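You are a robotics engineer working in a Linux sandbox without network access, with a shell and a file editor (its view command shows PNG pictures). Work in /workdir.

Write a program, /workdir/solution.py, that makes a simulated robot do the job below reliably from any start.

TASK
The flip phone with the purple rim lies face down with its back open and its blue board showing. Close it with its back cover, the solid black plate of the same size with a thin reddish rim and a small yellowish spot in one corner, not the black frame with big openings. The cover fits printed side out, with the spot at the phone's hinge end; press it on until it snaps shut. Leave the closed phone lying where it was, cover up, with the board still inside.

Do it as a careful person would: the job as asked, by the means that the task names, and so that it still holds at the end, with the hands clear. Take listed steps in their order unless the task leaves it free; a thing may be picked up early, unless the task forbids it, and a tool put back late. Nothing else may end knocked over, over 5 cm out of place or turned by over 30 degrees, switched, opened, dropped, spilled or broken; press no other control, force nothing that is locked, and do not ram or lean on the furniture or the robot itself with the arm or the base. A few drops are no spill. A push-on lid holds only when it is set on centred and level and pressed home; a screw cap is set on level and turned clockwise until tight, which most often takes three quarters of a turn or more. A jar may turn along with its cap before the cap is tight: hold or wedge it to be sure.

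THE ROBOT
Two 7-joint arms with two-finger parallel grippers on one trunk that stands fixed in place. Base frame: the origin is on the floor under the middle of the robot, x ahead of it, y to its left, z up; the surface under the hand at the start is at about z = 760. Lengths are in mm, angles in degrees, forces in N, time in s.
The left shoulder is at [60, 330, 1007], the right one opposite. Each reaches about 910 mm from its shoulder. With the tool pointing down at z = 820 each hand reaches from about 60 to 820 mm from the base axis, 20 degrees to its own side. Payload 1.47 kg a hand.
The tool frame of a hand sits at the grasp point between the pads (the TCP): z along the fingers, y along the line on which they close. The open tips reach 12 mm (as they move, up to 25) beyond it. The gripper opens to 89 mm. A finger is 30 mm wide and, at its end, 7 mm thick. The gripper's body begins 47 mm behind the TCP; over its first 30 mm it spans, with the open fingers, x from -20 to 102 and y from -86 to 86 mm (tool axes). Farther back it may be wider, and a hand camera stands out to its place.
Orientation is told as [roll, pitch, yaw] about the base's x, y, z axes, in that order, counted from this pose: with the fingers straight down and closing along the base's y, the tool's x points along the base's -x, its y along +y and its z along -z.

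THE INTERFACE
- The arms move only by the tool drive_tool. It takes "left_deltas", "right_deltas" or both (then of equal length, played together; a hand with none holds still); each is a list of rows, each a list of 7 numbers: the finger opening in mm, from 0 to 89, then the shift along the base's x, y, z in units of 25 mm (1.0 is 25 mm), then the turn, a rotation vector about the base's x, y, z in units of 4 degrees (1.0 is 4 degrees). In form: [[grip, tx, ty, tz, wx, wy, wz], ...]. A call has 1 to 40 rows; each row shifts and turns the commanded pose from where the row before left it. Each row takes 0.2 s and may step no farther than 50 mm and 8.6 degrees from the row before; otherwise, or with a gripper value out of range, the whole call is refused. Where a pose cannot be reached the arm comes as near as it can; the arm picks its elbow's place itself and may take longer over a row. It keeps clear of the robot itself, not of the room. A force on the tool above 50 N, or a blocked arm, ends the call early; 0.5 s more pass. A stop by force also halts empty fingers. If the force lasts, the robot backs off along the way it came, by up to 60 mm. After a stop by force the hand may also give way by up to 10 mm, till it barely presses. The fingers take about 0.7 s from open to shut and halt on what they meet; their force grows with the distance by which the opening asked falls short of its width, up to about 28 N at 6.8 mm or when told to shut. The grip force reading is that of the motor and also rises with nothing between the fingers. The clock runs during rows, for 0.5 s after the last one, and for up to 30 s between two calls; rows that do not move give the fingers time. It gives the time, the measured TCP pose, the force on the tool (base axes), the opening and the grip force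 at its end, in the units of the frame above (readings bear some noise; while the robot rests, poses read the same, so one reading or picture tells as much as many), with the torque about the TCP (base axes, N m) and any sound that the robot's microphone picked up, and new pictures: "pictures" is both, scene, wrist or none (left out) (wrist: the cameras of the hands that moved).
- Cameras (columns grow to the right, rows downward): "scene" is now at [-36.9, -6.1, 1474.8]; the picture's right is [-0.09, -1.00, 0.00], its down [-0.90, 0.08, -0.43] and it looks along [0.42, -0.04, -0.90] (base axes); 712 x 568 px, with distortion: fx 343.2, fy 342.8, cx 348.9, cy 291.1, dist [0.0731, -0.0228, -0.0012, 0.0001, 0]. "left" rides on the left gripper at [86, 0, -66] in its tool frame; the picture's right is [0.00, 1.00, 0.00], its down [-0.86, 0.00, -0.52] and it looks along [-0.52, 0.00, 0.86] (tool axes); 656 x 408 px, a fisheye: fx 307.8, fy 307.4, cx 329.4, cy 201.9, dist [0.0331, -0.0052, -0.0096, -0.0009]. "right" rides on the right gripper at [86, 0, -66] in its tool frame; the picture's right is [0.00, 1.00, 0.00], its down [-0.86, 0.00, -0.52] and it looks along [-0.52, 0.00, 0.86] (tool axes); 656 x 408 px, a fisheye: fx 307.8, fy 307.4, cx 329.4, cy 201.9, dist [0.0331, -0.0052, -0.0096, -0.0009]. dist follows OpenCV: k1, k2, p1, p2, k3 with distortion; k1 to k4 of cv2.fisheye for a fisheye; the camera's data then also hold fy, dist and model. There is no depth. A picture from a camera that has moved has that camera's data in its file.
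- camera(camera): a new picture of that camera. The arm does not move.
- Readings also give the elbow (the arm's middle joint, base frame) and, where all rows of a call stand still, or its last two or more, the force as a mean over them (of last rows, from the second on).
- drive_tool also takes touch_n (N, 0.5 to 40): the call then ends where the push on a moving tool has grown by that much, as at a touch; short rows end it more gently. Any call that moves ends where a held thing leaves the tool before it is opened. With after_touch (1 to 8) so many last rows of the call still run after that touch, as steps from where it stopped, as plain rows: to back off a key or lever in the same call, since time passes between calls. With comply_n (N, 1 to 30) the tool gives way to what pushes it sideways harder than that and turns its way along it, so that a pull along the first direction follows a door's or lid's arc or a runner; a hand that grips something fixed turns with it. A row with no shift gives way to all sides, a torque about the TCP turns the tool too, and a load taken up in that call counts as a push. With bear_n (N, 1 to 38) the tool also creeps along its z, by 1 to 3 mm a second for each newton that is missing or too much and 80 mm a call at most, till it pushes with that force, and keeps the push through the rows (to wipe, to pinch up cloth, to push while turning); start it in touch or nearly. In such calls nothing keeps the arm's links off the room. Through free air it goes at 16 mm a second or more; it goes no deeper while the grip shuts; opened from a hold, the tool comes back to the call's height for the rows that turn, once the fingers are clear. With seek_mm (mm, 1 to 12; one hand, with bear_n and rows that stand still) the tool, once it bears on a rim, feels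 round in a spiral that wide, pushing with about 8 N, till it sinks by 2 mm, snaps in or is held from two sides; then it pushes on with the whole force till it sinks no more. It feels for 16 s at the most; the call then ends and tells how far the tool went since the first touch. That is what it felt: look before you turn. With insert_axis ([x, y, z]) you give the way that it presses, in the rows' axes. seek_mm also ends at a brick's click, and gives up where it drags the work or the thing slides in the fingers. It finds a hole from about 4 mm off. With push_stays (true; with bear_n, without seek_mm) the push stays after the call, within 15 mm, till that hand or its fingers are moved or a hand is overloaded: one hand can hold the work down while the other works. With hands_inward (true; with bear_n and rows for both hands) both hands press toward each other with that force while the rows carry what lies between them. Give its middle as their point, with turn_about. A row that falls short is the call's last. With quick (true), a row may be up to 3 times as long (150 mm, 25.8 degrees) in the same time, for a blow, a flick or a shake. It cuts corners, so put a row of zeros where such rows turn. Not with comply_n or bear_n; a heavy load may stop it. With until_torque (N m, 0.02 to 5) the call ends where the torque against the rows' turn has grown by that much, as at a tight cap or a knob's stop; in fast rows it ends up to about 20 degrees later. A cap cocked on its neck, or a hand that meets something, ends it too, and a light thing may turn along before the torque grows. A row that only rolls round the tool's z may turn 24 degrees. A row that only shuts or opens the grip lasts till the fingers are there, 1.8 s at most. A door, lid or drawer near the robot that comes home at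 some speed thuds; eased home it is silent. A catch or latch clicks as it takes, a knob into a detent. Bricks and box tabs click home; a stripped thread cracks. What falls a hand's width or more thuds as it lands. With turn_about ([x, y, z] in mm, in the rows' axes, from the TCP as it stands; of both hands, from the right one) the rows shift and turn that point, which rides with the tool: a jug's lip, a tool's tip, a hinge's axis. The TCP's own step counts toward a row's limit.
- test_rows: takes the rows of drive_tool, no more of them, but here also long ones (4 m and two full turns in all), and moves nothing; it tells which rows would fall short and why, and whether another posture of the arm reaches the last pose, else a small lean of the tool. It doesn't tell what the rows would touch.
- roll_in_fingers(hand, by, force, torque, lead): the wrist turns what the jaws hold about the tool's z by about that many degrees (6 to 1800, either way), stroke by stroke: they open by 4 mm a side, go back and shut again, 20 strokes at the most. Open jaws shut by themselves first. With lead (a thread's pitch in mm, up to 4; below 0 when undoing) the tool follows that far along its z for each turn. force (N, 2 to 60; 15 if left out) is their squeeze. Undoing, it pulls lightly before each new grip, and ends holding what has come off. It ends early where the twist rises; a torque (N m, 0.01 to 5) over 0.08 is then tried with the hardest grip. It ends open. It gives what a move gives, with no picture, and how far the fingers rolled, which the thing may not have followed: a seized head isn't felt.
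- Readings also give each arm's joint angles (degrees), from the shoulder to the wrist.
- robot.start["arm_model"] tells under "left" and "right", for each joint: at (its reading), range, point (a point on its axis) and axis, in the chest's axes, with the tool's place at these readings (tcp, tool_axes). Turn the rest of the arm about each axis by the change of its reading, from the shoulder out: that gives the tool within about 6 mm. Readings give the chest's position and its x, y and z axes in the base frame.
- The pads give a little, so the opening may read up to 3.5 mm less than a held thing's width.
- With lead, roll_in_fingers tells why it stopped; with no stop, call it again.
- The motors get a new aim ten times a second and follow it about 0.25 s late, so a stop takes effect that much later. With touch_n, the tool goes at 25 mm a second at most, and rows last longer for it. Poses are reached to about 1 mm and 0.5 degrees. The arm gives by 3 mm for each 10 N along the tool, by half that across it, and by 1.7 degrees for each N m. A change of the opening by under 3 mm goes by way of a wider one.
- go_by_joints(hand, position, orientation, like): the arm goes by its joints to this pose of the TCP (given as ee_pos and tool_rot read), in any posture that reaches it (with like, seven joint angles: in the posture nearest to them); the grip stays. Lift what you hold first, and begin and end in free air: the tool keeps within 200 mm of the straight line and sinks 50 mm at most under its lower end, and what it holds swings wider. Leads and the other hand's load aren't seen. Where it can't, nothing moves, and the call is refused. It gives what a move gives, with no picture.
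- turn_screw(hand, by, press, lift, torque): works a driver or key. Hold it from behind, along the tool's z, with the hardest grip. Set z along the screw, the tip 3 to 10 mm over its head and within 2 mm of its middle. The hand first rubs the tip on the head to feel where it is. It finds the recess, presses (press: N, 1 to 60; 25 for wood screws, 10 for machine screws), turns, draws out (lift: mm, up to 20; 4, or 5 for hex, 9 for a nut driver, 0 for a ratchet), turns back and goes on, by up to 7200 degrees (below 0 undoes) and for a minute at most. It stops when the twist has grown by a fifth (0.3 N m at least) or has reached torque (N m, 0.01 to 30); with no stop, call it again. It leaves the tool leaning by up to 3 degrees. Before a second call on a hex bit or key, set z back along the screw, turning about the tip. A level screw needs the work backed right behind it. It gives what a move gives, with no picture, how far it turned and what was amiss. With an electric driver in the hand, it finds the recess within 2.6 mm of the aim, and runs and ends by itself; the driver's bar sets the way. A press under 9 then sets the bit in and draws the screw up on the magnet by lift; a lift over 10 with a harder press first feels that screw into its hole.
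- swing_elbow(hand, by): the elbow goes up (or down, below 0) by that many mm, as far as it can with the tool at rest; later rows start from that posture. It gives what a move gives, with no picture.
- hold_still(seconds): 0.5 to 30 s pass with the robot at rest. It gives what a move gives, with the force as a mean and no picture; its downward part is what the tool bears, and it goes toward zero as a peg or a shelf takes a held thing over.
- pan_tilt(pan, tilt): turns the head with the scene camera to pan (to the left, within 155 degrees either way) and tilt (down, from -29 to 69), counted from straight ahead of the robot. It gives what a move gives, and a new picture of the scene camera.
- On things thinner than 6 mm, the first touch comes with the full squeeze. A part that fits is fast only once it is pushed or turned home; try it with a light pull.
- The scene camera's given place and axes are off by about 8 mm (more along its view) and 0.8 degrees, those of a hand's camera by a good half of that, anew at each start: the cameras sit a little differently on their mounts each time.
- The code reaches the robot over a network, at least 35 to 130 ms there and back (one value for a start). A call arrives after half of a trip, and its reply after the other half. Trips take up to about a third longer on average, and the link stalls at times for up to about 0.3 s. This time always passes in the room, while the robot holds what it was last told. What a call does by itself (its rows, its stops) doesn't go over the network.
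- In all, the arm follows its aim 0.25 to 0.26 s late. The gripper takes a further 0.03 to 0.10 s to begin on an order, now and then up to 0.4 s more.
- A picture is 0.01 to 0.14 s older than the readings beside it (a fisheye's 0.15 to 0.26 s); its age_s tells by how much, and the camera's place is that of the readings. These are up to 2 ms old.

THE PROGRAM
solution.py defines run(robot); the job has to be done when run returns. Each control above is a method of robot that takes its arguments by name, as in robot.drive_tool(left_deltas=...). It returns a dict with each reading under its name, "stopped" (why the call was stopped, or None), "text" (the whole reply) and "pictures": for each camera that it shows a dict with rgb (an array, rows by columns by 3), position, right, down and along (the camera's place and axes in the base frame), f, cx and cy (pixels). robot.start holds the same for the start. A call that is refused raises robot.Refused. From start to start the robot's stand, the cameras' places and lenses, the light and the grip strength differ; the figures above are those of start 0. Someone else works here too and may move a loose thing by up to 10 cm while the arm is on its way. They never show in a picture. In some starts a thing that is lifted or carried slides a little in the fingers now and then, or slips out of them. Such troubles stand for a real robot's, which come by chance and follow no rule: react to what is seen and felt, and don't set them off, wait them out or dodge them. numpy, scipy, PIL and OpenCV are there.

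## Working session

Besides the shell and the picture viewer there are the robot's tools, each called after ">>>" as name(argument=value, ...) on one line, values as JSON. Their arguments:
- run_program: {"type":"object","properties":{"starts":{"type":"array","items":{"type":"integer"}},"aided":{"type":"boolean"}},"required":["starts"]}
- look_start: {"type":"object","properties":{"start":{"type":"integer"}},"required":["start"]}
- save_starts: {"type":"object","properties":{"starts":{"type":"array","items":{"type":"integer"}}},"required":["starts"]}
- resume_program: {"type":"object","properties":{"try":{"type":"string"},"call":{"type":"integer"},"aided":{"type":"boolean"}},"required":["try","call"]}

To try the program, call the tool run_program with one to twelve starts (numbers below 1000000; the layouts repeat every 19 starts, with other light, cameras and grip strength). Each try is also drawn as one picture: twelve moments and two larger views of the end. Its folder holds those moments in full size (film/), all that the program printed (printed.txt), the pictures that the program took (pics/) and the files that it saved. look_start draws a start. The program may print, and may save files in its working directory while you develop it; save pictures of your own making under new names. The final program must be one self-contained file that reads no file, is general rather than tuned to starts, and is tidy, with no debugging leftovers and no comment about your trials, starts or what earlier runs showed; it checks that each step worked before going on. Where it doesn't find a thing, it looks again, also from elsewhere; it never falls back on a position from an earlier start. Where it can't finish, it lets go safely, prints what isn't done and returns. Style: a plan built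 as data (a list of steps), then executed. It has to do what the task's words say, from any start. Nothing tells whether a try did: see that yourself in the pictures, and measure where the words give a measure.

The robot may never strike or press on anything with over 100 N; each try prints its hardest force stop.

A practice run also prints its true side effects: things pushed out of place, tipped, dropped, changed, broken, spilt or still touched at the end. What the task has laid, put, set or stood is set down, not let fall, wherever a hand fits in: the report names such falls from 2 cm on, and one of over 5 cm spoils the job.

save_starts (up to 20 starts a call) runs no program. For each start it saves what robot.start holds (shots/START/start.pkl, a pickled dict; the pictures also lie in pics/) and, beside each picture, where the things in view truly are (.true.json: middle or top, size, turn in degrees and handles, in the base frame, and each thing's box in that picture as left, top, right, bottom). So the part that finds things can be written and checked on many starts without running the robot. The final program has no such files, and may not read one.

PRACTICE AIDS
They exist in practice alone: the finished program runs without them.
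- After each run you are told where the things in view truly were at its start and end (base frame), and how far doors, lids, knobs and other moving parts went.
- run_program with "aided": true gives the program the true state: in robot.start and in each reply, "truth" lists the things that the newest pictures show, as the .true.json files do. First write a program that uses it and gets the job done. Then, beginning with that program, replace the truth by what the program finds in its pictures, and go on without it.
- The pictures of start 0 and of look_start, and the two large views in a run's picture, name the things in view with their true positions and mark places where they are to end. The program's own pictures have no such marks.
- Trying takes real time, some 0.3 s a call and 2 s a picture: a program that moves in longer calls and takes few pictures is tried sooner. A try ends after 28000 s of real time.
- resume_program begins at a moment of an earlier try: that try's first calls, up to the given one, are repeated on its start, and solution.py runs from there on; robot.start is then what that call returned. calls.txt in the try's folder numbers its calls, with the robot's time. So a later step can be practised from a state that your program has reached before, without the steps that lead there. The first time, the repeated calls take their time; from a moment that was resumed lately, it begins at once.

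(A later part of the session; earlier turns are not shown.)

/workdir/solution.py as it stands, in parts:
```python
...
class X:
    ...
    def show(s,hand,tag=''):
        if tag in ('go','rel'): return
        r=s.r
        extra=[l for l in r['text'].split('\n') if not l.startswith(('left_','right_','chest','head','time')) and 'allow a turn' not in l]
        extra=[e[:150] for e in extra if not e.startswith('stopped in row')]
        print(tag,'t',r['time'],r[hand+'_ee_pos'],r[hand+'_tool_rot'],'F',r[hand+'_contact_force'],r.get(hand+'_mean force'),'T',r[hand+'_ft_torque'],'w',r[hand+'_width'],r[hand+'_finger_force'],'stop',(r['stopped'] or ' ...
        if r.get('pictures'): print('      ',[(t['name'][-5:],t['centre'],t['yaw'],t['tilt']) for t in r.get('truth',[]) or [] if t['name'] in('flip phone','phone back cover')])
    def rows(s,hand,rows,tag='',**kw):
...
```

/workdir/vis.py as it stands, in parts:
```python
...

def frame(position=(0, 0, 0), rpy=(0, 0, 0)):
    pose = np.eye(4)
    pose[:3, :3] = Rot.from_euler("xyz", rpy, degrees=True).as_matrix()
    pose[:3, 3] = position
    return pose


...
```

```bash
cd /workdir && cat > core.py <<'E'
"""Close the flip phone with its back cover.

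The right hand finds both things with its camera, pinches the cover by its long
edges, carries it low to the phone, lines it up and presses until it snaps.
Lengths are in mm, angles in degrees and forces in N; poses are 4x4 matrices.
"""
from collections import namedtuple

import cv2
import numpy as np
from scipy.ndimage import gaussian_filter1d
from scipy.optimize import least_squares
from scipy.spatial.transform import Rotation

# The pose of the cover or the phone is the middle of its top face, with x
# pointing away from the hinge end and z out of the face.
HALF_LENGTH, HALF_WIDTH = 53.0, 26.0
THICKNESS = 1.5
PHONE_HEIGHT = 19.0
RIM_INSET = {"cover": 1.0, "phone": 0.25}    # from the outline to the line that is measured
SPOT = (-44.0, 15.0)
TABLE_GUESS = 760.0

# Upright fingers ride over so thin a plate, so the hand leans and leads with a corner.
LEAN = 25.0
FINGER_CORNER = (15.0, 0.0, -21.6)           # in the hand's frame, at the AROUND opening
OPEN, AROUND, PINCH, SHUT = 89.0, 58.0, 46.0, 0.0
CARRY_GAP, HOVER_GAP = 10.0, 5.0             # of the cover above its seat
RUN_IN, PEEK = 95.0, 60.0                    # of the cover short of its seat, lengthwise
PHONE_WEIGHT = 0.8

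LEFT_PARK = (330.0, 380.0, 1100.0)
ELBOW_UP = [45.0, -25.0, 0.0, 125.0, 0.0, 55.0, 45.0]
SEARCH_HEIGHT = 320.0
SEARCH_PLACES = [(380, 0), (380, -160), (380, 150), (510, 0), (510, -160), (510, 150), (290, 0)]
ROUNDS = 15


class Setback(Exception):
    """A step did not work; the plan may be tried again."""


# ------------------------------------------------------------------ geometry

def frame(position=(0, 0, 0), rpy=(0, 0, 0)):
    pose = np.eye(4)
    pose[:3, :3] = Rotation.from_euler("xyz", rpy, degrees=True).as_matrix()
    pose[:3, 3] = position
    return pose


def inverse(pose):
    return np.linalg.inv(pose)


def apply(pose, points):
    return np.asarray(points, float) @ pose[:3, :3].T + pose[:3, 3]


def raised(pose, by):
    return frame((0, 0, by)) @ pose


def heading(pose):
    return np.degrees(np.arctan2(pose[1, 0], pose[0, 0]))


def tilt(pose):
    return np.degrees(np.arccos(np.clip(pose[2, 2], -1, 1)))


def levelled(pose, z):
    return frame((*pose[:2, 3], z), (0, 0, heading(pose)))


def difference(a, b):
    """The shift and the rotation vector, in base axes, that lead from a to b."""
    return b[:3, 3] - a[:3, 3], Rotation.from_matrix(b[:3, :3] @ a[:3, :3].T).as_rotvec(degrees=True)


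def patch(x0, x1, y0, y1):
    """Points 1 mm apart on a rectangle of the plane z = 0."""
    x, y = np.meshgrid(np.arange(x0, x1 + 0.5), np.arange(y0, y1 + 0.5), indexing="ij")
    return np.stack([x, y, np.zeros_like(x)], -1)


def outline():
    """Points on the straight parts of the outline, and their outward normals."""
    along, across = np.linspace(-46, 46, 24), np.linspace(-19, 19, 12)
    points, normals = [], []
    for sign in (1, -1):
        points += [(x, sign * HALF_WIDTH, 0) for x in along] + [(sign * HALF_LENGTH, y, 0) for y in across]
        normals += [(0, sign, 0)] * len(along) + [(sign, 0, 0)] * len(across)
    return np.array(points, float), np.array(normals, float)


def on_plane(pose, camera, rays):
    """Where a camera's rays meet the plane z = 0 of a pose, in that pose's frame."""
    local = inverse(pose) @ camera
    rays = rays @ local[:3, :3].T
    return local[:3, 3] - rays * (local[2, 3] / rays[:, 2:])


HALF_TURN = frame(rpy=(0, 0, 180))


# -------------------------------------------------------------------- vision

Edges = namedtuple("Edges", "rays points normals sought")


def camera_pose(picture):
    pose = frame(picture["position"])
    axes = np.column_stack([picture[name] for name in ("right", "down", "along")])
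    pose[:3, :3] = Rotation.from_matrix(axes).as_matrix()
    return pose


class View:
    """A fisheye picture as three channels, all relative to the table's colour:
    red (zero on the table and on any grey), yellow (table 1, grey 0, blue
    below 0) and light (table 1)."""

    def __init__(self, picture, mount):
        self.picture = picture
        self.camera = camera_pose(picture) @ mount
        rgb = picture["rgb"].astype(np.float32)
        rows, columns = rgb.shape[:2]
        table = np.median(rgb[:2 * rows // 3, columns // 5:-columns // 5].reshape(-1, 3), 0)
        rgb /= table.mean()
        tint = table / table.mean() - 1
        rose = np.cross(tint, np.ones(3))
        light = rgb.mean(2)
        red = rgb @ (rose / np.linalg.norm(rose))
        yellow = rgb @ (tint / (tint @ tint)) / (light + 0.08)
        self.channels = np.dstack([red, yellow, light]).astype(np.float32)

    def sample(self, pose, points):
        """The three channels at points given in a pose's frame; NaN out of view."""
        x, y, z = np.moveaxis(apply(inverse(self.camera) @ pose, points), -1, 0)
        radius = np.hypot(x, y) + 1e-9
        angle = np.arctan2(radius, z)
        bent = angle * (1 + sum(k * angle ** (2 * i + 2) for i, k in enumerate(self.picture["dist"])))
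        u = np.where(angle < 1.05, self.picture["f"] * bent * x / radius + self.picture["cx"], -9)
        v = self.picture["fy"] * bent * y / radius + self.picture["cy"]
        u, v = (a.reshape(len(a), -1).astype(np.float32) for a in (u, v))
        values = cv2.remap(self.channels, u, v, cv2.INTER_LINEAR, borderValue=(np.nan,) * 3)
        return np.moveaxis(values.reshape(points.shape), -1, 0)


def best_match(view, kind, z):
    """Score and pose of the best rimmed rectangle at height z: the cover has a
    plain grey face, the phone a busy one with blue in it."""
    span = 2 * int(min(165, 0.6 * (view.camera[2, 3] - z)))
    plane = frame((*view.camera[:2, 3], z))
    red, yellow, light = np.nan_to_num(view.sample(plane, patch(-span, span, -span, span)))
    ridge = cv2.GaussianBlur(red, (0, 0), 0.8) - cv2.GaussianBlur(red, (0, 0), 4)
    rim = cv2.dilate(np.clip(ridge / 0.025 - 0.3, 0, 1), np.ones((5, 5)))
    colour = np.abs(yellow) < 0.5 if kind == "cover" else yellow < -0.2
    layers = np.dstack([rim, colour, light, light ** 2]).astype(np.float32)[::2, ::2]
    middle, a, b = span / 2, int(HALF_LENGTH / 2), int(HALF_WIDTH / 2)
    best = (0.0, None)
    for angle in range(0, 180, 3):
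        turn = cv2.getRotationMatrix2D((middle, middle), angle, 1)
        turned = cv2.warpAffine(layers, turn, layers.shape[:2], flags=cv2.INTER_LINEAR | cv2.WARP_INVERSE_MAP)
        sides, ends = (cv2.blur(turned[..., 0], size) for size in ((1, 2 * a - 3), (2 * b - 3, 1)))
        rim = (np.roll(sides, b, 1) + np.roll(sides, -b, 1) + np.roll(ends, a, 0) + np.roll(ends, -a, 0)) / 4
        _, colour, mean, square = cv2.split(cv2.blur(turned, (2 * b - 5, 2 * a - 5)))
        busy = np.sqrt(np.maximum(square - mean ** 2, 0)) / (mean + 0.01)
        if kind == "cover":
            face = colour * np.clip((0.7 - busy) / 0.2, 0, 1)
        else:
            face = np.minimum(colour / 0.08, 1) * np.clip((busy - 0.3) / 0.2, 0, 1)
        score = rim ** 2 * face
        row, column = np.unravel_index(np.argmax(cv2.blur(score, (3, 3))), score.shape)
        if score[row, column] > best[0]:
            shift = (2 * (row - middle), 2 * (column - middle), 0)
            best = (score[row, column], plane @ frame(rpy=(0, 0, angle)) @ frame(shift))
    return best


def detect(view, kind, heights):
    """Rough pose of the cover or the phone, either end first, or None."""
    score, pose = max((best_match(view, kind, z) for z in heights), key=lambda match: match[0])
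    return pose if score > 0.5 else None


def find_edges(view, kind, pose, reach, screen=None):
    """Rays to the rim, sought within reach of where the pose puts it. The
    cover's rim is a thin red line, the phone's a step from purple to table.
    What lies behind a cover at the pose `screen` is left out."""
    points, normals = outline()
    points -= RIM_INSET[kind] * normals
    step = 0.2
    blur = max(0.7, 1.3 * np.linalg.norm(view.camera[:3, 3] - pose[:3, 3]) / view.picture["f"]) / step
    margin = int(2.5 * blur)
    count = int(reach / step) + margin
    offsets = np.arange(-count, count + 1) * step
    across = points[:, None] + offsets[:, None] * normals[:, None]
    along = np.linspace(-1.6, 1.6, 5)[:, None] * np.cross(normals, (0, 0, 1))[:, None]
    profile = view.sample(pose, across[:, :, None] + along[:, None])[0].mean(2)
    order = 2 if kind == "cover" else 1
    response = -gaussian_filter1d(profile, blur, axis=1, order=order, mode="nearest") * blur ** order
    response = np.nan_to_num(response[:, margin:-margin])
    peak = np.clip(response.argmax(1), 1, response.shape[1] - 2)
    before, top, after = (response[np.arange(len(peak)), peak + i] for i in (-1, 0, 1))
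    found = (top > 0.008) & (top > before) & (top > after)
    shift = offsets[peak + margin] + step * (after - before) / np.where(found, 2 * (2 * top - before - after), 1)
    to_camera = inverse(view.camera) @ pose
    sought = np.isfinite(profile).all(1)
    if screen is not None:
        hit = np.abs(on_plane(screen, view.camera, apply(to_camera, points)))
        sought &= (hit[:, 0] > HALF_LENGTH + 4) | (hit[:, 1] > HALF_WIDTH + 8)
    found &= sought
    rays = apply(to_camera, points + shift[:, None] * normals)
    return Edges(rays[found], points[found], normals[found], sought.sum())


def misfit(edges, pose, camera):
    return np.sum((on_plane(pose, camera, edges.rays) - edges.points) * edges.normals, 1)


def refine(view, kind, guess, screen=None):
    """Exact pose from the rim, or None if the rim is not near the guess.
    The phone lies flat at the guessed height; the cover may be tilted."""
    def moved(p):
        return guess @ (frame(p[:3], p[3:]) if kind == "cover" else frame((*p[:2], 0), (0, 0, p[2])))

    change = np.zeros(6 if kind == "cover" else 3)
    for reach in (6.0, 4.0, 2.5, 1.5, 1.5):
        edges = find_edges(view, kind, moved(change), reach, screen)
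        change = least_squares(lambda p: np.r_[misfit(edges, moved(p), view.camera), 0.01 * p],
                               change, loss="cauchy", f_scale=reach / 6).x
    normals = edges.normals[np.abs(misfit(edges, moved(change), view.camera)) < 0.5]
    sides = np.sum(np.unique(normals, axis=0, return_counts=True)[1] >= 4)
    return moved(change) if sides >= 3 and len(normals) >= 0.65 * edges.sought else None


def hinge_end_back(view, phone):
    """Turn the phone's pose so that the red end of its inside is at -x."""
    back, front = (np.nanmean(view.sample(pose, patch(-49, -38, -20, 20))[0]) for pose in (phone, phone @ HALF_TURN))
    return phone if back > front else phone @ HALF_TURN


def spot_corner(view, cover):
    """The signs (x, y) of the corner that holds the spot, or None if unclear."""
    disc = patch(-6, 6, -6, 6)
    radius = np.linalg.norm(disc, axis=-1)
    contrast = {}
    for corner in ((1, 1), (1, -1), (-1, 1), (-1, -1)):
        _, yellow, light = view.sample(cover @ frame((*np.abs(SPOT) * corner, 0)), disc)
        inner, ring = ([np.median(c[where]) for c in (yellow, np.log(light + 0.08))]
                       for where in (radius <= 2, (radius >= 4.5) & (radius <= 6)))
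        contrast[corner] = np.nan_to_num(np.linalg.norm(np.subtract(inner, ring)))
    second, first = sorted(contrast, key=contrast.get)[-2:]
    return first if contrast[first] > max(0.3, 2 * contrast[second]) else None


def shows_round(view, cover):
    """Whether any of the phone's rim sticks out from under the cover."""
    points, normals = outline()
    near, far = (view.sample(cover, points[:, None] + np.array(gaps)[:, None] * normals[:, None])[0]
                 for gaps in ((1.5, 2.5, 3.5, 5, 7), (12, 14, 16)))
    return np.sum(near.max(1) - np.nanmedian(far) > 0.06) >= 4


def fit_mount(sightings):
    """The camera's offset on the hand, and the cover's pose, from several
    (view, pose) sightings of the cover lying flat; None if they disagree."""
    guess = levelled(sightings[0][1], sightings[0][1][2, 3])
    edges = [(view.camera, find_edges(view, "cover", pose, 1.5)) for view, pose in sightings]

    def unpack(p):
        return frame(p[:3], p[3:6]), guess @ frame(p[6:9], (0, 0, p[9]))

    def errors(p):
        mount, cover = unpack(p)
        return np.concatenate([misfit(e, cover, camera @ mount) for camera, e in edges])

    def with_prior(p):
        return np.r_[errors(p), 0.04 * p[:3], 0.4 * p[3:6]]

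    p = least_squares(with_prior, np.zeros(10)).x
    p = least_squares(with_prior, p, loss="cauchy", f_scale=0.3).x
    agree = np.percentile(np.abs(errors(p)), 85) < 0.5 and np.linalg.norm(p[:3]) < 25 and np.linalg.norm(p[3:6]) < 2.5
    return unpack(p) if agree else None


# ----------------------------------------------------------------------- arm

def hand_angles(pose):
    """Roll, pitch and yaw, the yaw cut where the wrist's range ends."""
    angles = Rotation.from_matrix(pose[:3, :3]).as_euler("xyz", degrees=True)
    angles[2] = (angles[2] + 315) % 360 - 315
    return angles


class Arm:
    """One arm. At zero angles its hand's frame has the fingers along -z and the camera at -x."""

    def __init__(self, robot, side):
        self.robot, self.side = robot, side
        self.grip = OPEN
        self.snapped = False
        self.read(robot.start)
        self.camera_in_hand = inverse(self.pose) @ camera_pose(robot.start["pictures"][side])

    def read(self, reply):
        self.reply = reply
        self.pose = frame(reply[self.side + "_ee_pos"], reply[self.side + "_tool_rot"])
        self.snapped |= any(line.startswith("heard") and "snap" in line for line in reply["text"].splitlines())

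    @property
    def holding(self):
        return self.grip == PINCH and abs(self.reply[self.side + "_width"] - 2 * HALF_WIDTH) < 3

    def drive(self, steps, **options):
        """Run (shift, turn) steps; tell whether the call was stopped."""
        was_holding = self.holding
        rows = [[self.grip, *map(float, np.r_[shift / 25, turn / 4])] for shift, turn in steps]
        self.read(self.robot.drive_tool(**{self.side + "_deltas": rows}, **options))
        if was_holding and not self.holding:
            raise Setback("the cover slipped out of the fingers")
        return bool(self.reply["stopped"])

    def wait(self, rows, **options):
        self.drive([(np.zeros(3), np.zeros(3))] * rows, **options)

    def set_grip(self, opening):
        self.grip = opening
        self.wait(5)

    def photo(self):
        self.wait(1, pictures="wrist")
        return self.reply["pictures"][self.side]

    def weight(self):
        self.read(self.robot.hold_still(seconds=3))
        return -self.reply[self.side + "_mean force"][2]

    def move(self, goal, speed=150.0):
        """Go to a pose in a straight line, easing in and out."""
        start, end = (np.r_[pose[:3, 3], hand_angles(pose)] for pose in (self.pose, goal))
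        count = int(max(np.linalg.norm((end - start)[:3]) / (0.2 * speed), np.linalg.norm((end - start)[3:]) / 5)) + 1
        way = [start + (end - start) * (1 - np.cos(np.pi * i / count)) / 2 for i in range(count + 1)]
        poses = [frame(p[:3], p[3:]) for p in way + [end, end]]
        steps = [difference(a, b) for a, b in zip(poses, poses[1:])]
        for first in range(0, len(steps), 40):
            if self.drive(steps[first:first + 40]):
                raise Setback("the arm was stopped: " + self.reply["stopped"])
        self.check_arrival(goal)

    def swing(self, goal):
        """Go to a pose in free air by the joints, into the elbow-up posture."""
        rpy = Rotation.from_matrix(goal[:3, :3]).as_euler("xyz", degrees=True)
        self.read(self.robot.go_by_joints(hand=self.side, position=goal[:3, 3].tolist(),
                                          orientation=rpy.tolist(), like=ELBOW_UP))
        self.check_arrival(goal)

    def check_arrival(self, goal):
        shift, turn = difference(self.pose, goal)
        if np.linalg.norm(shift) > 5 or np.linalg.norm(turn) > 3:
            raise Setback("the hand did not get to its goal")

    def creep(self, shift, stride, **options):
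        """Shift in short rows; tell whether the call was stopped, as by a touch."""
        count = min(40, int(np.linalg.norm(shift) / stride) + 1)
        return self.drive([(np.asarray(shift, float) / count, np.zeros(3))] * count, **options)

    def feel(self, shift):
        """Shift until something is touched, slowly towards the end; tell whether it was."""
        shift = np.asarray(shift, float)
        last = shift * min(1.0, 8.0 / np.linalg.norm(shift))
        if np.any(shift != last) and self.creep(shift - last, 2.0, touch_n=2.5):
            return True
        return self.creep(last, 0.7, touch_n=2.0)

    def push_until_snap(self, limit):
        """Push down a little harder each time, up to a force."""
        for _ in range(12):
            self.creep((0, 0, -1.5), 0.5)
            self.wait(2)
            force = self.reply[self.side + "_mean force"][2]
            if force > (5 if self.snapped else limit):
                return


# ----------------------------------------------------------------------- job

class Job:
    def __init__(self, robot):
        self.left, self.arm = Arm(robot, "left"), Arm(robot, "right")
        self.ready = self.calibrated = False
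        self.mount = np.eye(4)       # the camera's true place against its given one
        self.table = TABLE_GUESS
        self.phone = self.cover = None
        self.lead = np.eye(4)        # a half turn if the camera is to be over the hinge end
        self.in_hand = None          # the cover's pose in the hand's frame
        self.rest = None             # where the cover last lay clear of the phone
        self.tip_error = 0.0         # how much higher the fingers meet a surface than expected
        self.pinch_shift = 0.0       # of the pinch from the cover's middle, away from the phone
        self.in_place = False        # the cover lies squarely on the phone
        self.thumbed = False         # it has been pressed there with the fingertips

    # poses

    @property
    def seat(self):
        return raised(self.phone, THICKNESS)

    def over_phone(self, cover):
        offset = np.abs(apply(inverse(self.phone), cover[:3, 3]))
        return offset[0] < 2 * HALF_LENGTH + 10 and offset[1] < 2 * HALF_WIDTH + 10

    def on_table(self, cover):
        return cover[2, 3] < self.table + THICKNESS + 3 and tilt(cover) < 4

    def viewpoint(self, camera, yaw, lean=LEAN):
        """The hand's pose that puts its camera at a point."""
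        return frame(camera, (0, lean, yaw)) @ frame(-self.arm.camera_in_hand[:3, 3])

    def fingertips_at(self, pose):
        """The hand's pose that puts the fingers' leading corners on a pose's origin."""
        return pose @ self.lead @ frame((0, 0, self.tip_error), (0, LEAN, 180)) @ frame(np.negative(FINGER_CORNER))

    def bring_cover(self, pose, speed=100.0):
        self.arm.move(pose @ inverse(self.in_hand), speed)

    # looks

    def look(self, hand=None):
        if hand is not None:
            self.arm.move(hand)
        return View(self.arm.photo(), self.mount)

    def look_down_on(self, pose):
        """From here the phone's walls and hinge are hidden under its top face."""
        camera = apply(levelled(pose, pose[2, 3]), (42, 0, 150))
        return self.look(self.viewpoint(camera, heading(pose @ self.lead) + 180))

    def cover_heights(self):
        return self.table + THICKNESS + np.array((0, 10, 20) if self.calibrated else (0, -12, 12))

    def sight_cover(self, view):
        """The cover's exact pose, with the end nearest to its earlier direction first."""
        rough = detect(view, "cover", self.cover_heights())
        cover = None if rough is None else refine(view, "cover", rough)
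        if cover is None:
            raise Setback("the cover is not where it was seen")
        return cover if cover[:3, 0] @ self.cover[:3, 0] > 0 else cover @ HALF_TURN

    def track_cover(self, view):
        cover = refine(view, "cover", self.arm.pose @ self.in_hand)
        self.cover = self.sight_cover(view) if cover is None else cover
        self.in_hand = inverse(self.arm.pose) @ self.cover

    # steps

    def get_ready(self):
        for arm, z in ((self.left, LEFT_PARK[2]), (self.arm, self.table + 260)):
            arm.move(raised(arm.pose, max(0.0, z - arm.pose[2, 3])))
        self.left.move(frame(LEFT_PARK))
        self.arm.swing(self.viewpoint((*SEARCH_PLACES[0], self.table + SEARCH_HEIGHT), 180))
        self.ready = True

    def search(self):
        phone = cover = None
        for place in SEARCH_PLACES:
            view = self.look(self.viewpoint((*place, self.table + SEARCH_HEIGHT), 180))
            if cover is None:
                cover = detect(view, "cover", self.cover_heights())
            if phone is None:
                phone = detect(view, "phone", self.cover_heights() + PHONE_HEIGHT - THICKNESS)
                phone = None if phone is None else hinge_end_back(view, phone)
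            if cover is None:
                continue
            hidden = self.calibrated and self.over_phone(cover)
            if phone is not None and not (hidden and np.linalg.norm((phone - self.phone)[:2, 3]) < 15):
                self.phone = phone
            elif not hidden:
                continue
            earlier = self.phone if self.cover is None else self.cover
            self.cover = cover if cover[:3, 0] @ earlier[:3, 0] > 0 else cover @ HALF_TURN
            self.lead = np.eye(4) if self.phone[0, 0] > -0.3 else HALF_TURN
            return
        raise Setback("the %s is nowhere to be seen" % ("cover" if cover is None else "phone"))

    def calibrate(self):
        sightings = []
        for yaw, lean, distance in ((180, 42, 200), (130, 12, 160), (230, 12, 160)):
            axis = apply(frame(rpy=(0, lean, yaw)), self.arm.camera_in_hand[:3, 2])
            view = self.look(self.viewpoint(self.cover[:3, 3] - distance * axis, yaw, lean))
            sightings.append((view, self.sight_cover(view)))
        result = fit_mount(sightings)
        if result is None:
            raise Setback("the views of the cover do not agree")
        self.mount, self.cover = result
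        self.table = self.cover[2, 3] - THICKNESS
        self.calibrated = True

    def measure_phone(self):
        view = self.look_down_on(self.phone)
        rough = detect(view, "phone", [self.table + PHONE_HEIGHT])
        phone = None if rough is None else refine(view, "phone", rough)
        if phone is None or np.linalg.norm((phone - self.phone)[:2, 3]) > 25:
            raise Setback("the phone is not where it was seen")
        self.phone = hinge_end_back(view, phone)

    def measure_cover(self):
        view = self.look_down_on(self.cover)
        cover = self.sight_cover(view)
        corner = spot_corner(view, cover)
        if corner is None and self.rest is None:
            raise Setback("the cover's spot cannot be made out")
        if corner is not None and corner[0] == corner[1]:
            raise Setback("the cover lies printed side down")
        self.cover = cover @ HALF_TURN if corner == (1, -1) else cover
        if self.on_table(cover) and not self.over_phone(cover):
            self.rest = levelled(self.cover, self.table + THICKNESS)
        self.in_place = (abs(cover[2, 3] - self.seat[2, 3]) < 4 and tilt(cover) < 4
                         and self.cover[:3, 0] @ self.phone[:3, 0] > 0.9 and not shows_round(view, cover))

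    def pinch(self):
        self.arm.set_grip(AROUND)
        away = np.copysign(self.pinch_shift, self.cover[:3, 0] @ (self.cover - self.phone)[:3, 3])
        underside = frame((away, 0, -THICKNESS))
        view = self.look(self.fingertips_at(self.cover @ underside @ frame((0, 0, 26))))
        cover = refine(view, "cover", self.cover)
        if cover is None:
            raise Setback("the cover is not where it was seen")
        flat = self.on_table(cover)
        self.cover = levelled(cover, cover[2, 3]) if flat else cover
        goal, normal = self.fingertips_at(self.cover @ underside), self.cover[:3, 2]
        self.arm.move(frame(24 * normal) @ goal)
        touched = self.arm.feel(goal[:3, 3] - self.arm.pose[:3, 3] - normal * (4.0 if flat else -0.5))
        above = normal @ (self.arm.pose - goal)[:3, 3]
        if above > 3.5 or (flat and not touched):
            self.pinch_shift = (self.pinch_shift + 14) % 42
            raise Setback("the fingers did not get down beside the cover")
        if flat:
            self.tip_error += above
        elif not touched and abs(above - 0.5) > 0.3:
            self.arm.creep(normal * (0.5 - above), 0.5, touch_n=2.0)
        self.arm.set_grip(PINCH)
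        if not self.arm.holding:
            raise Setback("the fingers missed the cover")
        self.in_hand = inverse(self.arm.pose) @ self.cover
        self.pinch_shift = 0.0

    def lift(self):
        self.in_place = self.thumbed = False
        self.arm.move(raised(self.arm.pose, 5), 20)
        self.arm.move(raised(self.arm.pose, max(0.0, self.seat[2, 3] + CARRY_GAP - self.cover[2, 3] - 5)), 40)
        self.track_cover(self.look())

    def carry(self):
        """Come in lengthwise: a cover that slips then lands with its long edges free."""
        line = raised(self.seat, CARRY_GAP) @ self.lead
        side = apply(inverse(line), self.cover[:3, 3])[1]
        way = [(-RUN_IN, np.clip(side, -85, 85)), (-RUN_IN, 0)] if abs(side) > 10 else []
        for x, y in way + [(-PEEK, 0)]:
            self.bring_cover(line @ frame((x, y, 0)) @ self.lead)
        view = self.look()
        self.track_cover(view)
        phone = refine(view, "phone", self.phone, screen=self.cover)
        if phone is None:
            raise Setback("the phone is not where it was seen")
        self.phone = phone

    def line_up(self):
        goal = raised(self.seat, HOVER_GAP)
        self.bring_cover(raised(self.seat, CARRY_GAP), 60)
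        for allowed in (0.5, 0.6, 0.7, 0.9, 1.2):
            self.bring_cover(goal, 20)
            self.track_cover(self.look())
            shift, turn = difference(self.cover, goal)
            if np.linalg.norm(shift[:2]) < allowed and abs(turn[2]) < allowed / 2 and tilt(self.cover) < 2 * allowed:
                return
        raise Setback("the cover would not line up with the phone")

    def press(self):
        if not self.arm.feel((0, 0, self.seat[2, 3] - self.cover[2, 3] - 3)):
            raise Setback("the cover met no phone")
        self.arm.push_until_snap(12)
        self.let_go()

    def thumb(self):
        self.arm.set_grip(SHUT)
        self.arm.move(raised(self.fingertips_at(self.cover), 12))
        if not self.arm.feel((0, 0, -14)):
            raise Setback("the fingertips met no cover")
        self.arm.push_until_snap(20)
        self.thumbed = True
        self.arm.move(raised(self.arm.pose, 35), 40)
        self.arm.set_grip(OPEN)

    def inspect(self):
        self.measure_cover()
        if not self.in_place:
            raise Setback("the cover does not sit squarely on the phone")
        if not self.arm.snapped:
            raise Setback("the cover did not snap shut")

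    def withdraw(self):
        self.arm.move(raised(self.arm.pose, max(0.0, self.table + 180 - self.arm.pose[2, 3])))

    # letting go

    def let_go(self):
        self.arm.set_grip(AROUND + 4)
        self.arm.move(raised(self.arm.pose, 35), 60)
        self.arm.set_grip(OPEN)

    def put_down(self):
        """Lay a held cover back on the table."""
        if self.arm.holding and not self.arm.snapped:
            z = self.seat[2, 3] + CARRY_GAP
            self.bring_cover(levelled(self.arm.pose @ self.in_hand, z), 40)
            self.bring_cover(levelled(self.rest, z))
            self.arm.feel((0, 0, self.rest[2, 3] - z - 4))
            self.cover = self.rest


# Each step: what it is, how it is done, and whether it is still needed.
PLAN = [
    ("get the hands ready", Job.get_ready, lambda job: not job.ready),
    ("find the phone and its cover", Job.search, lambda job: True),
    ("calibrate the hand's camera", Job.calibrate, lambda job: not job.calibrated),
    ("measure the phone", Job.measure_phone, lambda job: not job.over_phone(job.cover)),
    ("measure the cover", Job.measure_cover, lambda job: True),
    ("pinch the cover", Job.pinch, lambda job: not job.arm.snapped and (job.thumbed or not job.in_place)),
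    ("lift the cover", Job.lift, lambda job: job.arm.holding),
    ("carry the cover to the phone", Job.carry, lambda job: job.arm.holding),
    ("line the cover up", Job.line_up, lambda job: job.arm.holding),
    ("press the cover on", Job.press, lambda job: job.arm.holding),
    ("press it home with the fingertips", Job.thumb, lambda job: job.in_place and not job.arm.snapped),
    ("check that the phone is shut", Job.inspect, lambda job: True),
]


def attempt(robot, name, action, job):
    try:
        action(job)
        return True
    except (Setback, robot.Refused) as reason:
        print("Could not %s: %s." % (name, reason))
        return False


def run(robot):
    job = Job(robot)
    for _ in range(ROUNDS):
        done = all(attempt(robot, name, action, job) for name, action, needed in PLAN if needed(job))
        if done:
            break
        attempt(robot, "put the cover down", Job.put_down, job)
        attempt(robot, "let go", Job.let_go, job)
    attempt(robot, "move the hand clear", Job.withdraw, job)
    print("The phone is shut." if done else "Not done: the cover is not confirmed shut on the phone.")
E
cat > hook.py <<'E'

# ======== practice hook ========
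import pickle, builtins, time as _time
_LOG=open('log.txt','w');_D=[];_T={}
np.set_printoptions(precision=2,suppress=True,linewidth=200)
def log(*a): _LOG.write(' '.join(map(str,a))+'\n');_LOG.flush()
def ps(p): return None if p is None else '(%.1f %.1f %.1f h%.2f t%.1f)'%(*p[:3,3],heading(p),tilt(p))
def print(*a): builtins.print(*a);log('PRINT',*a)
_read=Arm.read
def _r(self,reply):
    _read(self,reply)
    for t in reply.get('truth') or []: _T[t['name']]=t
    ex=[l[:140] for l in reply['text'].split('\n') if l.startswith('heard') or 'out of reach' in l or 'short' in l]
    if reply['stopped'] or ex: log('      !',ps(self.pose),(reply['stopped'] or '')[:110],ex,reply.get(self.side+'_contact_force'))
Arm.read=_r
_look=Job.look
def _l(self,hand=None):
    v=_look(self,hand)
    _D.append(dict(tag=_STEP[0],pic=v.picture,mount=self.mount,hand=self.arm.pose,truth={k:_T.get(k) for k in('phone back cover','flip phone')},cover=self.cover,phone=self.phone,table=self.table))
    return v
Job.look=_l
_bm=best_match;_det=detect
def detect(view,kind,heights):
    ms=[_bm(view,kind,z) for z in heights];log('      det',kind,['%.2f'%m[0] for m in ms])
    globals()['best_match']=lambda v,k,z:ms[list(heights).index(z)]
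    return _det(view,kind,heights)
_att=attempt;_STEP=['']
def attempt(robot,name,action,job):
    _STEP[0]=action.__name__
    ok=_att(robot,name,action,job);r=job.arm.reply
    tr=' '.join('%s %s %s %s'%(k[-5:],_T[k]['centre'],_T[k]['yaw'],_T[k]['tilt']) for k in('phone back cover','flip phone') if k in _T)
    log(action.__name__,ok,'t',r['time'],'cov',ps(job.cover),'ph',ps(job.phone),'hand',job.arm.pose[:3,3],'w',r['right_width'],r['right_finger_force'],'tip %.1f'%job.tip_error,'inpl',job.in_place,'J',np.round(r['right_joint angles']).astype(int),'|',tr)
    if action.__name__=='calibrate': log('   mount',job.mount[:3,3],Rotation.from_matrix(job.mount[:3,:3]).as_rotvec(degrees=True),'table %.2f'%job.table)
    return ok
_push=Arm.push_until_snap
def _p(self,limit):
    log('      push from',ps(self.pose));_push(self,limit);log('      push to',ps(self.pose),self.reply['right_mean force'],self.snapped)
Arm.push_until_snap=_p
_run=run
def run(robot):
    try:
        if 'prelude' in globals(): prelude(robot)
        _run(robot)
    finally: pickle.dump(_D,open('data.pkl','wb'))
E
cat core.py hook.py > solution.py
cat > t4.py <<'E'
import pickle,time
from core import *
np.set_printoptions(precision=2,suppress=True,linewidth=200)
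for s in (3,4,5,6,7,9,10,11):
    D={d['tag']:d for d in pickle.load(open(f'runs/010_start{s}/data.pkl','rb'))}
    out=[]
    for tag in ('survey','coverB','phoneA','done'):
        pic=dict(D[tag]['pic']);T=frame(rpy=(0,0,33))
        for k in ('position','right','down','along'): pic[k]=apply(T,pic[k])
        v=View(pic,np.eye(4))
        for kind,z in (('cover',761.5),('phone',779)):
            sc,p=max((best_match(v,kind,z+d) for d in (-12,0,12,20)),key=lambda m:m[0])
            if p is None: continue
            p=inverse(T)@p
            o='%s %s %.2f (%d %d h%d)'%(tag,kind,sc,*p[:2,3],heading(p))
            if kind=='cover' and tag in('coverB','done'):
                q=refine(v,kind,T@p);o+=' '+str(None if q is None else (spot_corner(v,q),bool(shows_round(v,q))))
            out.append(o)
    print(s,' | '.join(out))
E
python t4.py
```

```text
3 survey cover 0.99 (425 -85 h0) | survey phone 0.95 (421 90 h0) | coverB cover 0.99 (426 -84 h0) ((-1, 1), False) | coverB phone 0.57 (422 99 h0) | phoneA cover 0.99 (427 -87 h0) | phoneA phone 1.00 (425 94 h0) | done cover 1.00 (426 95 h0) ((-1, 1), False)
4 survey cover 0.99 (378 -130 h0) | survey phone 0.90 (376 45 h0) | coverB cover 0.99 (377 -133 h0) ((-1, 1), False) | coverB phone 0.56 (376 50 h-3) | phoneA cover 0.99 (378 -138 h0) | phoneA phone 1.00 (378 45 h0) | done cover 0.99 (377 46 h0) ((-1, 1), False)
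5 survey cover 0.99 (377 -81 h0) | survey phone 0.95 (375 96 h-3) | coverB cover 0.99 (377 -82 h0) ((-1, 1), False) | coverB phone 0.56 (379 108 h-3) | phoneA cover 0.99 (377 -81 h0) | phoneA phone 1.00 (377 98 h0) | done cover 0.99 (381 -57 h3) ((-1, 1), True) | done phone 1.00 (377 98 h0)
6 survey cover 0.99 (436 -80 h0) | survey phone 0.84 (434 98 h-3) | coverB cover 0.99 (435 -79 h0) ((-1, 1), False) | coverB phone 0.60 (432 100 h-3) | phoneA cover 0.99 (435 -79 h0) | phoneA phone 1.00 (433 98 h0) | done cover 0.72 (468 58 h0) ((-1, 1), True) | done phone 0.85 (433 101 h3)
7 survey cover 0.99 (378 -134 h0) | survey phone 0.99 (374 45 h0) | coverB cover 0.99 (375 -132 h0) ((-1, 1), False) | coverB phone 0.48 (379 65 h0) | phoneA cover 0.94 (378 -129 h0) | phoneA phone 0.99 (375 45 h-3) | done cover 0.90 (375 44 h0) ((-1, 1), True)
9 survey cover 0.99 (430 -76 h0) | survey phone 0.96 (431 108 h0) | coverB cover 0.99 (430 -74 h0) ((-1, 1), False) | coverB phone 0.25 (427 134 h-27) | phoneA cover 0.99 (429 -78 h0) | phoneA phone 1.00 (429 105 h0) | done cover 0.99 (429 106 h0) ((-1, 1), False)
10 survey cover 0.99 (378 -132 h0) | survey phone 0.96 (378 47 h0) | coverB cover 0.99 (380 -134 h0) ((-1, 1), False) | coverB phone 0.51 (381 46 h-5) | phoneA cover 0.99 (377 -131 h0) | phoneA phone 1.00 (379 45 h-3) | done cover 1.00 (385 -93 h3) ((-1, 1), True) | done phone 1.00 (380 47 h0)
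11 survey cover 0.99 (380 -79 h0) | survey phone 0.91 (378 102 h0) | coverB cover 0.99 (380 -78 h0) ((-1, 1), False) | coverB phone 0.54 (380 113 h-3) | phoneA cover 0.99 (380 -80 h0) | phoneA phone 1.00 (378 99 h0) | done cover 1.00 (378 99 h0) ((-1, 1), True)
```

>>> run_program(starts=[0,6,13,5], aided=true)

```text
start 0: the program ran to its end; ended at 81 s after 49 calls; force stops 0; side effects: none; picture: runs/012_start0/film.png
truly, at the start (base frame, mm): flip phone middle [430.0, 100.0, 773.0], turned 90.0 degrees; alcohol spray trigger middle [590.0, 369.0, 940.0], turned to -0.0 degrees (shut 0.0, open 20.0); phone back cover middle [430.0, -80.0, 761.0], turned 90.0 degrees; parts tray middle [585.0, 200.0, 768.0], turned 90.0 degrees; alcohol spray middle [590.0, 400.0, 872.0], turned 90.0 degrees; phone main board middle [430.0, 100.0, 774.0], turned 90.0 degrees; dead battery tin middle [585.0, 318.0, 777.0], turned 90.0 degrees; flip phone lid middle [430.0, 100.0, 763.0], turned to -0.0 degrees (shut 0.0, open 160.0); folded bubble wrap middle [756.0, 214.0, 768.0], turned 73.0 degrees; inverter carton middle [680.0, -329.0, 796.0], turned 105.0 degrees; plastic jar middle [728.0, 12.0, 801.0], turned 86.0 degrees; glue tube middle [776.0, 123.0, 782.0], turned 58.0 degrees; radio board middle [758.0, 99.0, 761.0], turned 98.0 degrees; screen guard pack middle [721.0, -272.0, 763.0], turned 100.0 degrees; navy round cell middle [757.0, -177.0, 769.0], turned 92.0 degrees; loudspeaker middle [751.0, -54.0, 773.0], turned 90.0 degrees
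truly, at the end (base frame, mm): flip phone middle [429.0, 100.0, 773.0], turned 90.0 degrees; phone back cover middle [429.0, 100.0, 780.0], turned 90.0 degrees; phone main board middle [429.0, 100.0, 774.0], turned 90.0 degrees; flip phone lid middle [429.0, 100.0, 763.0], turned to -0.0 degrees (shut 0.0, open 160.0); parts tray middle [585.0, 200.0, 768.0], turned 90.0 degrees; alcohol spray trigger middle [590.0, 369.0, 940.0], turned to -0.0 degrees (shut 0.0, open 20.0); dead battery tin middle [585.0, 318.0, 777.0], turned 90.0 degrees; plastic jar middle [728.0, 12.0, 801.0], turned 86.0 degrees; alcohol spray middle [590.0, 400.0, 872.0], turned 90.0 degrees; radio board middle [758.0, 99.0, 761.0], turned 98.0 degrees; glue tube middle [776.0, 123.0, 782.0], turned 58.0 degrees; folded bubble wrap middle [756.0, 214.0, 768.0], turned 73.0 degrees; loudspeaker middle [751.0, -54.0, 773.0], turned 90.0 degrees; bright round cell middle [809.0, 164.0, 785.0], turned 70.0 degrees; card reader case lid middle [808.0, 175.0, 775.0], turned 117.0 degrees; card reader middle [808.0, 175.0, 765.0], turned 117.0 degrees
truly, parts that move: alcohol spray trigger turns from 0 (shut) to 20 (open) degrees: -0 at the start, -0 to -0 on the way, -0 at the end; flip phone lid turns from 0 (shut) to 160 (open) degrees: -0 at the start, -0 to 0.1 on the way, -0 at the end; battery spring pins slides from 0 (shut) to 3 (open) mm: -0 at the start, -0 to -0 on the way, -0 at the end; display spring pins slides from 0 (shut) to 1 (open) mm: -0 at the start, -0 to -0 on the way, -0 at the end
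The phone is shut.

start 6: the program ran to its end; ended at 80 s after 48 calls; force stops 0; side effects: none; picture: runs/012_start6/film.png
truly, at the start (base frame, mm): flip phone middle [430.0, 100.0, 773.0], turned 90.0 degrees; phone main board middle [430.0, 100.0, 774.0], turned 90.0 degrees; flip phone lid middle [430.0, 100.0, 763.0], turned to -0.0 degrees (shut 0.0, open 160.0); phone back cover middle [430.0, -80.0, 761.0], turned 90.0 degrees; parts tray middle [585.0, 200.0, 768.0], turned 90.0 degrees; inverter carton middle [680.0, -329.0, 796.0], turned 105.0 degrees; alcohol spray middle [590.0, 400.0, 872.0], turned 90.0 degrees; dead battery tin middle [585.0, 318.0, 777.0], turned 90.0 degrees; screen guard pack middle [721.0, -272.0, 763.0], turned 100.0 degrees; navy round cell middle [757.0, -177.0, 769.0], turned 92.0 degrees; tissue wisp middle [782.0, -153.0, 771.0]; wall charger middle [670.0, -536.0, 853.0], turned 0.0 degrees; tissue shred middle [794.0, -207.0, 771.0]; small display frame middle [769.0, -110.0, 761.0], turned 102.0 degrees; plastic jar middle [728.0, 12.0, 801.0], turned 86.0 degrees; loudspeaker middle [751.0, -54.0, 773.0], turned 90.0 degrees
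truly, at the end (base frame, mm): flip phone middle [429.0, 100.0, 773.0], turned 90.0 degrees; phone back cover middle [429.0, 100.0, 780.0], turned 90.0 degrees; phone main board middle [429.0, 100.0, 774.0], turned 90.0 degrees; flip phone lid middle [429.0, 100.0, 763.0], turned to -0.0 degrees (shut 0.0, open 160.0); parts tray middle [585.0, 200.0, 768.0], turned 90.0 degrees; alcohol spray trigger middle [590.0, 370.0, 940.0], turned to -0.0 degrees (shut 0.0, open 20.0); dead battery tin middle [585.0, 318.0, 777.0], turned 90.0 degrees; plastic jar middle [728.0, 12.0, 801.0], turned 86.0 degrees; alcohol spray middle [590.0, 400.0, 872.0], turned 90.0 degrees; radio board middle [758.0, 99.0, 761.0], turned 98.0 degrees; glue tube middle [775.0, 123.0, 782.0], turned 58.0 degrees; folded bubble wrap middle [756.0, 214.0, 768.0], turned 73.0 degrees; loudspeaker middle [751.0, -54.0, 773.0], turned 90.0 degrees; bright round cell middle [809.0, 164.0, 785.0], turned 70.0 degrees; card reader case lid middle [808.0, 175.0, 775.0], turned 117.0 degrees; card reader middle [808.0, 175.0, 765.0], turned 117.0 degrees
truly, parts that move: flip phone lid turns from 0 (shut) to 160 (open) degrees: -0 at the start, -0 to -0 on the way, -0 at the end; battery spring pins slides from 0 (shut) to 3 (open) mm: -0 at the start, -0 to -0 on the way, -0 at the end; display spring pins slides from 0 (shut) to 1 (open) mm: -0 at the start, -0 to -0 on the way, -0 at the end; alcohol spray trigger turns from 0 (shut) to 20 (open) degrees: -0 at the start, -0 to -0 on the way, -0 at the end
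The phone is shut.

start 13: the program ran to its end; ended at 80 s after 46 calls; force stops 0; side effects: none; picture: runs/012_start13/film.png
truly, at the start (base frame, mm): flip phone middle [380.0, 50.0, 773.0], turned 90.0 degrees; alcohol spray trigger middle [540.0, 319.0, 940.0], turned to -0.0 degrees (shut 0.0, open 20.0); alcohol spray middle [540.0, 350.0, 872.0], turned 90.0 degrees; dead battery tin middle [535.0, 268.0, 777.0], turned 90.0 degrees; parts tray middle [535.0, 150.0, 768.0], turned 90.0 degrees; inverter carton middle [630.0, -379.0, 796.0], turned 105.0 degrees; phone main board middle [380.0, 50.0, 774.0], turned 90.0 degrees; battery spring pins middle [370.0, 42.0, 775.0], slid to -0.0 (shut 0.0, open 3.0); flip phone lid middle [380.0, 50.0, 763.0], turned to -0.0 degrees (shut 0.0, open 160.0); folded bubble wrap middle [706.0, 164.0, 768.0], turned 73.0 degrees; screen guard pack middle [671.0, -322.0, 763.0], turned 100.0 degrees; wall charger middle [620.0, -586.0, 853.0], turned 0.0 degrees; display spring pins middle [338.0, 50.0, 771.0], slid to -0.0 (shut 0.0, open 1.0); glue tube middle [726.0, 73.0, 782.0], turned 58.0 degrees; navy round cell middle [707.0, -227.0, 769.0], turned 92.0 degrees; bright round cell middle [759.0, 114.0, 785.0], turned 70.0 degrees
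truly, at the end (base frame, mm): flip phone middle [379.0, 51.0, 773.0], turned 90.0 degrees; phone back cover middle [379.0, 51.0, 780.0], turned 90.0 degrees; battery spring pins middle [369.0, 44.0, 775.0], slid to -0.0 (shut 0.0, open 3.0); phone main board middle [379.0, 51.0, 774.0], turned 90.0 degrees; display spring pins middle [337.0, 52.0, 771.0], slid to -0.0 (shut 0.0, open 1.0); flip phone lid middle [379.0, 51.0, 763.0], turned to -0.0 degrees (shut 0.0, open 160.0); parts tray middle [535.0, 150.0, 768.0], turned 90.0 degrees; alcohol spray trigger middle [540.0, 319.0, 940.0], turned to -0.0 degrees (shut 0.0, open 20.0); dead battery tin middle [535.0, 268.0, 777.0], turned 90.0 degrees; alcohol spray middle [540.0, 350.0, 872.0], turned 90.0 degrees; plastic jar middle [678.0, -38.0, 801.0], turned 86.0 degrees; radio board middle [708.0, 49.0, 761.0], turned 98.0 degrees; glue tube middle [726.0, 73.0, 782.0], turned 58.0 degrees; folded bubble wrap middle [706.0, 164.0, 768.0], turned 73.0 degrees; loudspeaker middle [701.0, -104.0, 773.0], turned 90.0 degrees; bright round cell middle [759.0, 114.0, 785.0], turned 70.0 degrees
truly, parts that move: alcohol spray trigger turns from 0 (shut) to 20 (open) degrees: -0 at the start, -0 to -0 on the way, -0 at the end; battery spring pins slides from 0 (shut) to 3 (open) mm: -0 at the start, -0 to -0 on the way, -0 at the end; flip phone lid turns from 0 (shut) to 160 (open) degrees: -0 at the start, -0 to -0 on the way, -0 at the end; display spring pins slides from 0 (shut) to 1 (open) mm: -0 at the start, -0 to -0 on the way, -0 at the end; fine tweezers leg turns from 0 (shut) to 3 (open) degrees: -0 at the start, -0 to -0 on the way, -0 at the end
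The phone is shut.

start 5: the program ran to its end; ended at 85 s after 47 calls; force stops 0; side effects: none; picture: runs/012_start5/film.png
truly, at the start (base frame, mm): flip phone middle [380.0, 100.0, 773.0], turned 90.0 degrees; alcohol spray trigger middle [540.0, 370.0, 940.0], turned to -0.0 degrees (shut 0.0, open 20.0); navy round cell middle [707.0, -177.0, 769.0], turned 92.0 degrees; inverter carton middle [630.0, -329.0, 796.0], turned 105.0 degrees; screen guard pack middle [671.0, -272.0, 763.0], turned 100.0 degrees; parts tray middle [535.0, 200.0, 768.0], turned 90.0 degrees; tissue wisp middle [732.0, -153.0, 771.0]; alcohol spray middle [540.0, 400.0, 872.0], turned 90.0 degrees; tissue shred middle [744.0, -207.0, 771.0]; dead battery tin middle [535.0, 318.0, 777.0], turned 90.0 degrees; keypad phone middle [752.0, -201.0, 765.0], turned -6.0 degrees; small display frame middle [719.0, -110.0, 761.0], turned 102.0 degrees; earphone cable offcut middle [746.0, -283.0, 764.0]; flux tin lid middle [802.0, -164.0, 782.0], turned 90.0 degrees; card reader board middle [750.0, -110.0, 761.0], turned 86.0 degrees; wide cable plug middle [751.0, -294.0, 764.0], turned 78.0 degrees
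truly, at the end (base frame, mm): flip phone middle [379.0, 101.0, 773.0], turned 90.0 degrees; phone back cover middle [379.0, 101.0, 780.0], turned 90.0 degrees; battery spring pins middle [369.0, 93.0, 775.0], slid to -0.0 (shut 0.0, open 3.0); phone main board middle [379.0, 101.0, 774.0], turned 90.0 degrees; display spring pins middle [337.0, 101.0, 771.0], slid to -0.0 (shut 0.0, open 1.0); flip phone lid middle [379.0, 101.0, 763.0], turned to -0.0 degrees (shut 0.0, open 160.0); parts tray middle [535.0, 200.0, 768.0], turned 90.0 degrees; alcohol spray trigger middle [540.0, 370.0, 940.0], turned to -0.0 degrees (shut 0.0, open 20.0); dead battery tin middle [535.0, 318.0, 777.0], turned 90.0 degrees; alcohol spray middle [540.0, 400.0, 872.0], turned 90.0 degrees; plastic jar middle [678.0, 12.0, 801.0], turned 86.0 degrees; radio board middle [708.0, 99.0, 761.0], turned 98.0 degrees; glue tube middle [725.0, 123.0, 782.0], turned 58.0 degrees; folded bubble wrap middle [706.0, 214.0, 768.0], turned 73.0 degrees; loudspeaker middle [701.0, -54.0, 773.0], turned 90.0 degrees; bright round cell middle [759.0, 164.0, 785.0], turned 70.0 degrees
truly, parts that move: alcohol spray trigger turns from 0 (shut) to 20 (open) degrees: -0 at the start, -0 to -0 on the way, -0 at the end; fine tweezers leg turns from 0 (shut) to 3 (open) degrees: -0 at the start, -0 to -0 on the way, -0 at the end; battery spring pins slides from 0 (shut) to 3 (open) mm: -0 at the start, -0 to -0 on the way, -0 at the end; display spring pins slides from 0 (shut) to 1 (open) mm: -0 at the start, -0 to -0 on the way, -0 at the end; flip phone lid turns from 0 (shut) to 160 (open) degrees: -0 at the start, -0 to -0 on the way, -0 at the end
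The phone is shut.
```

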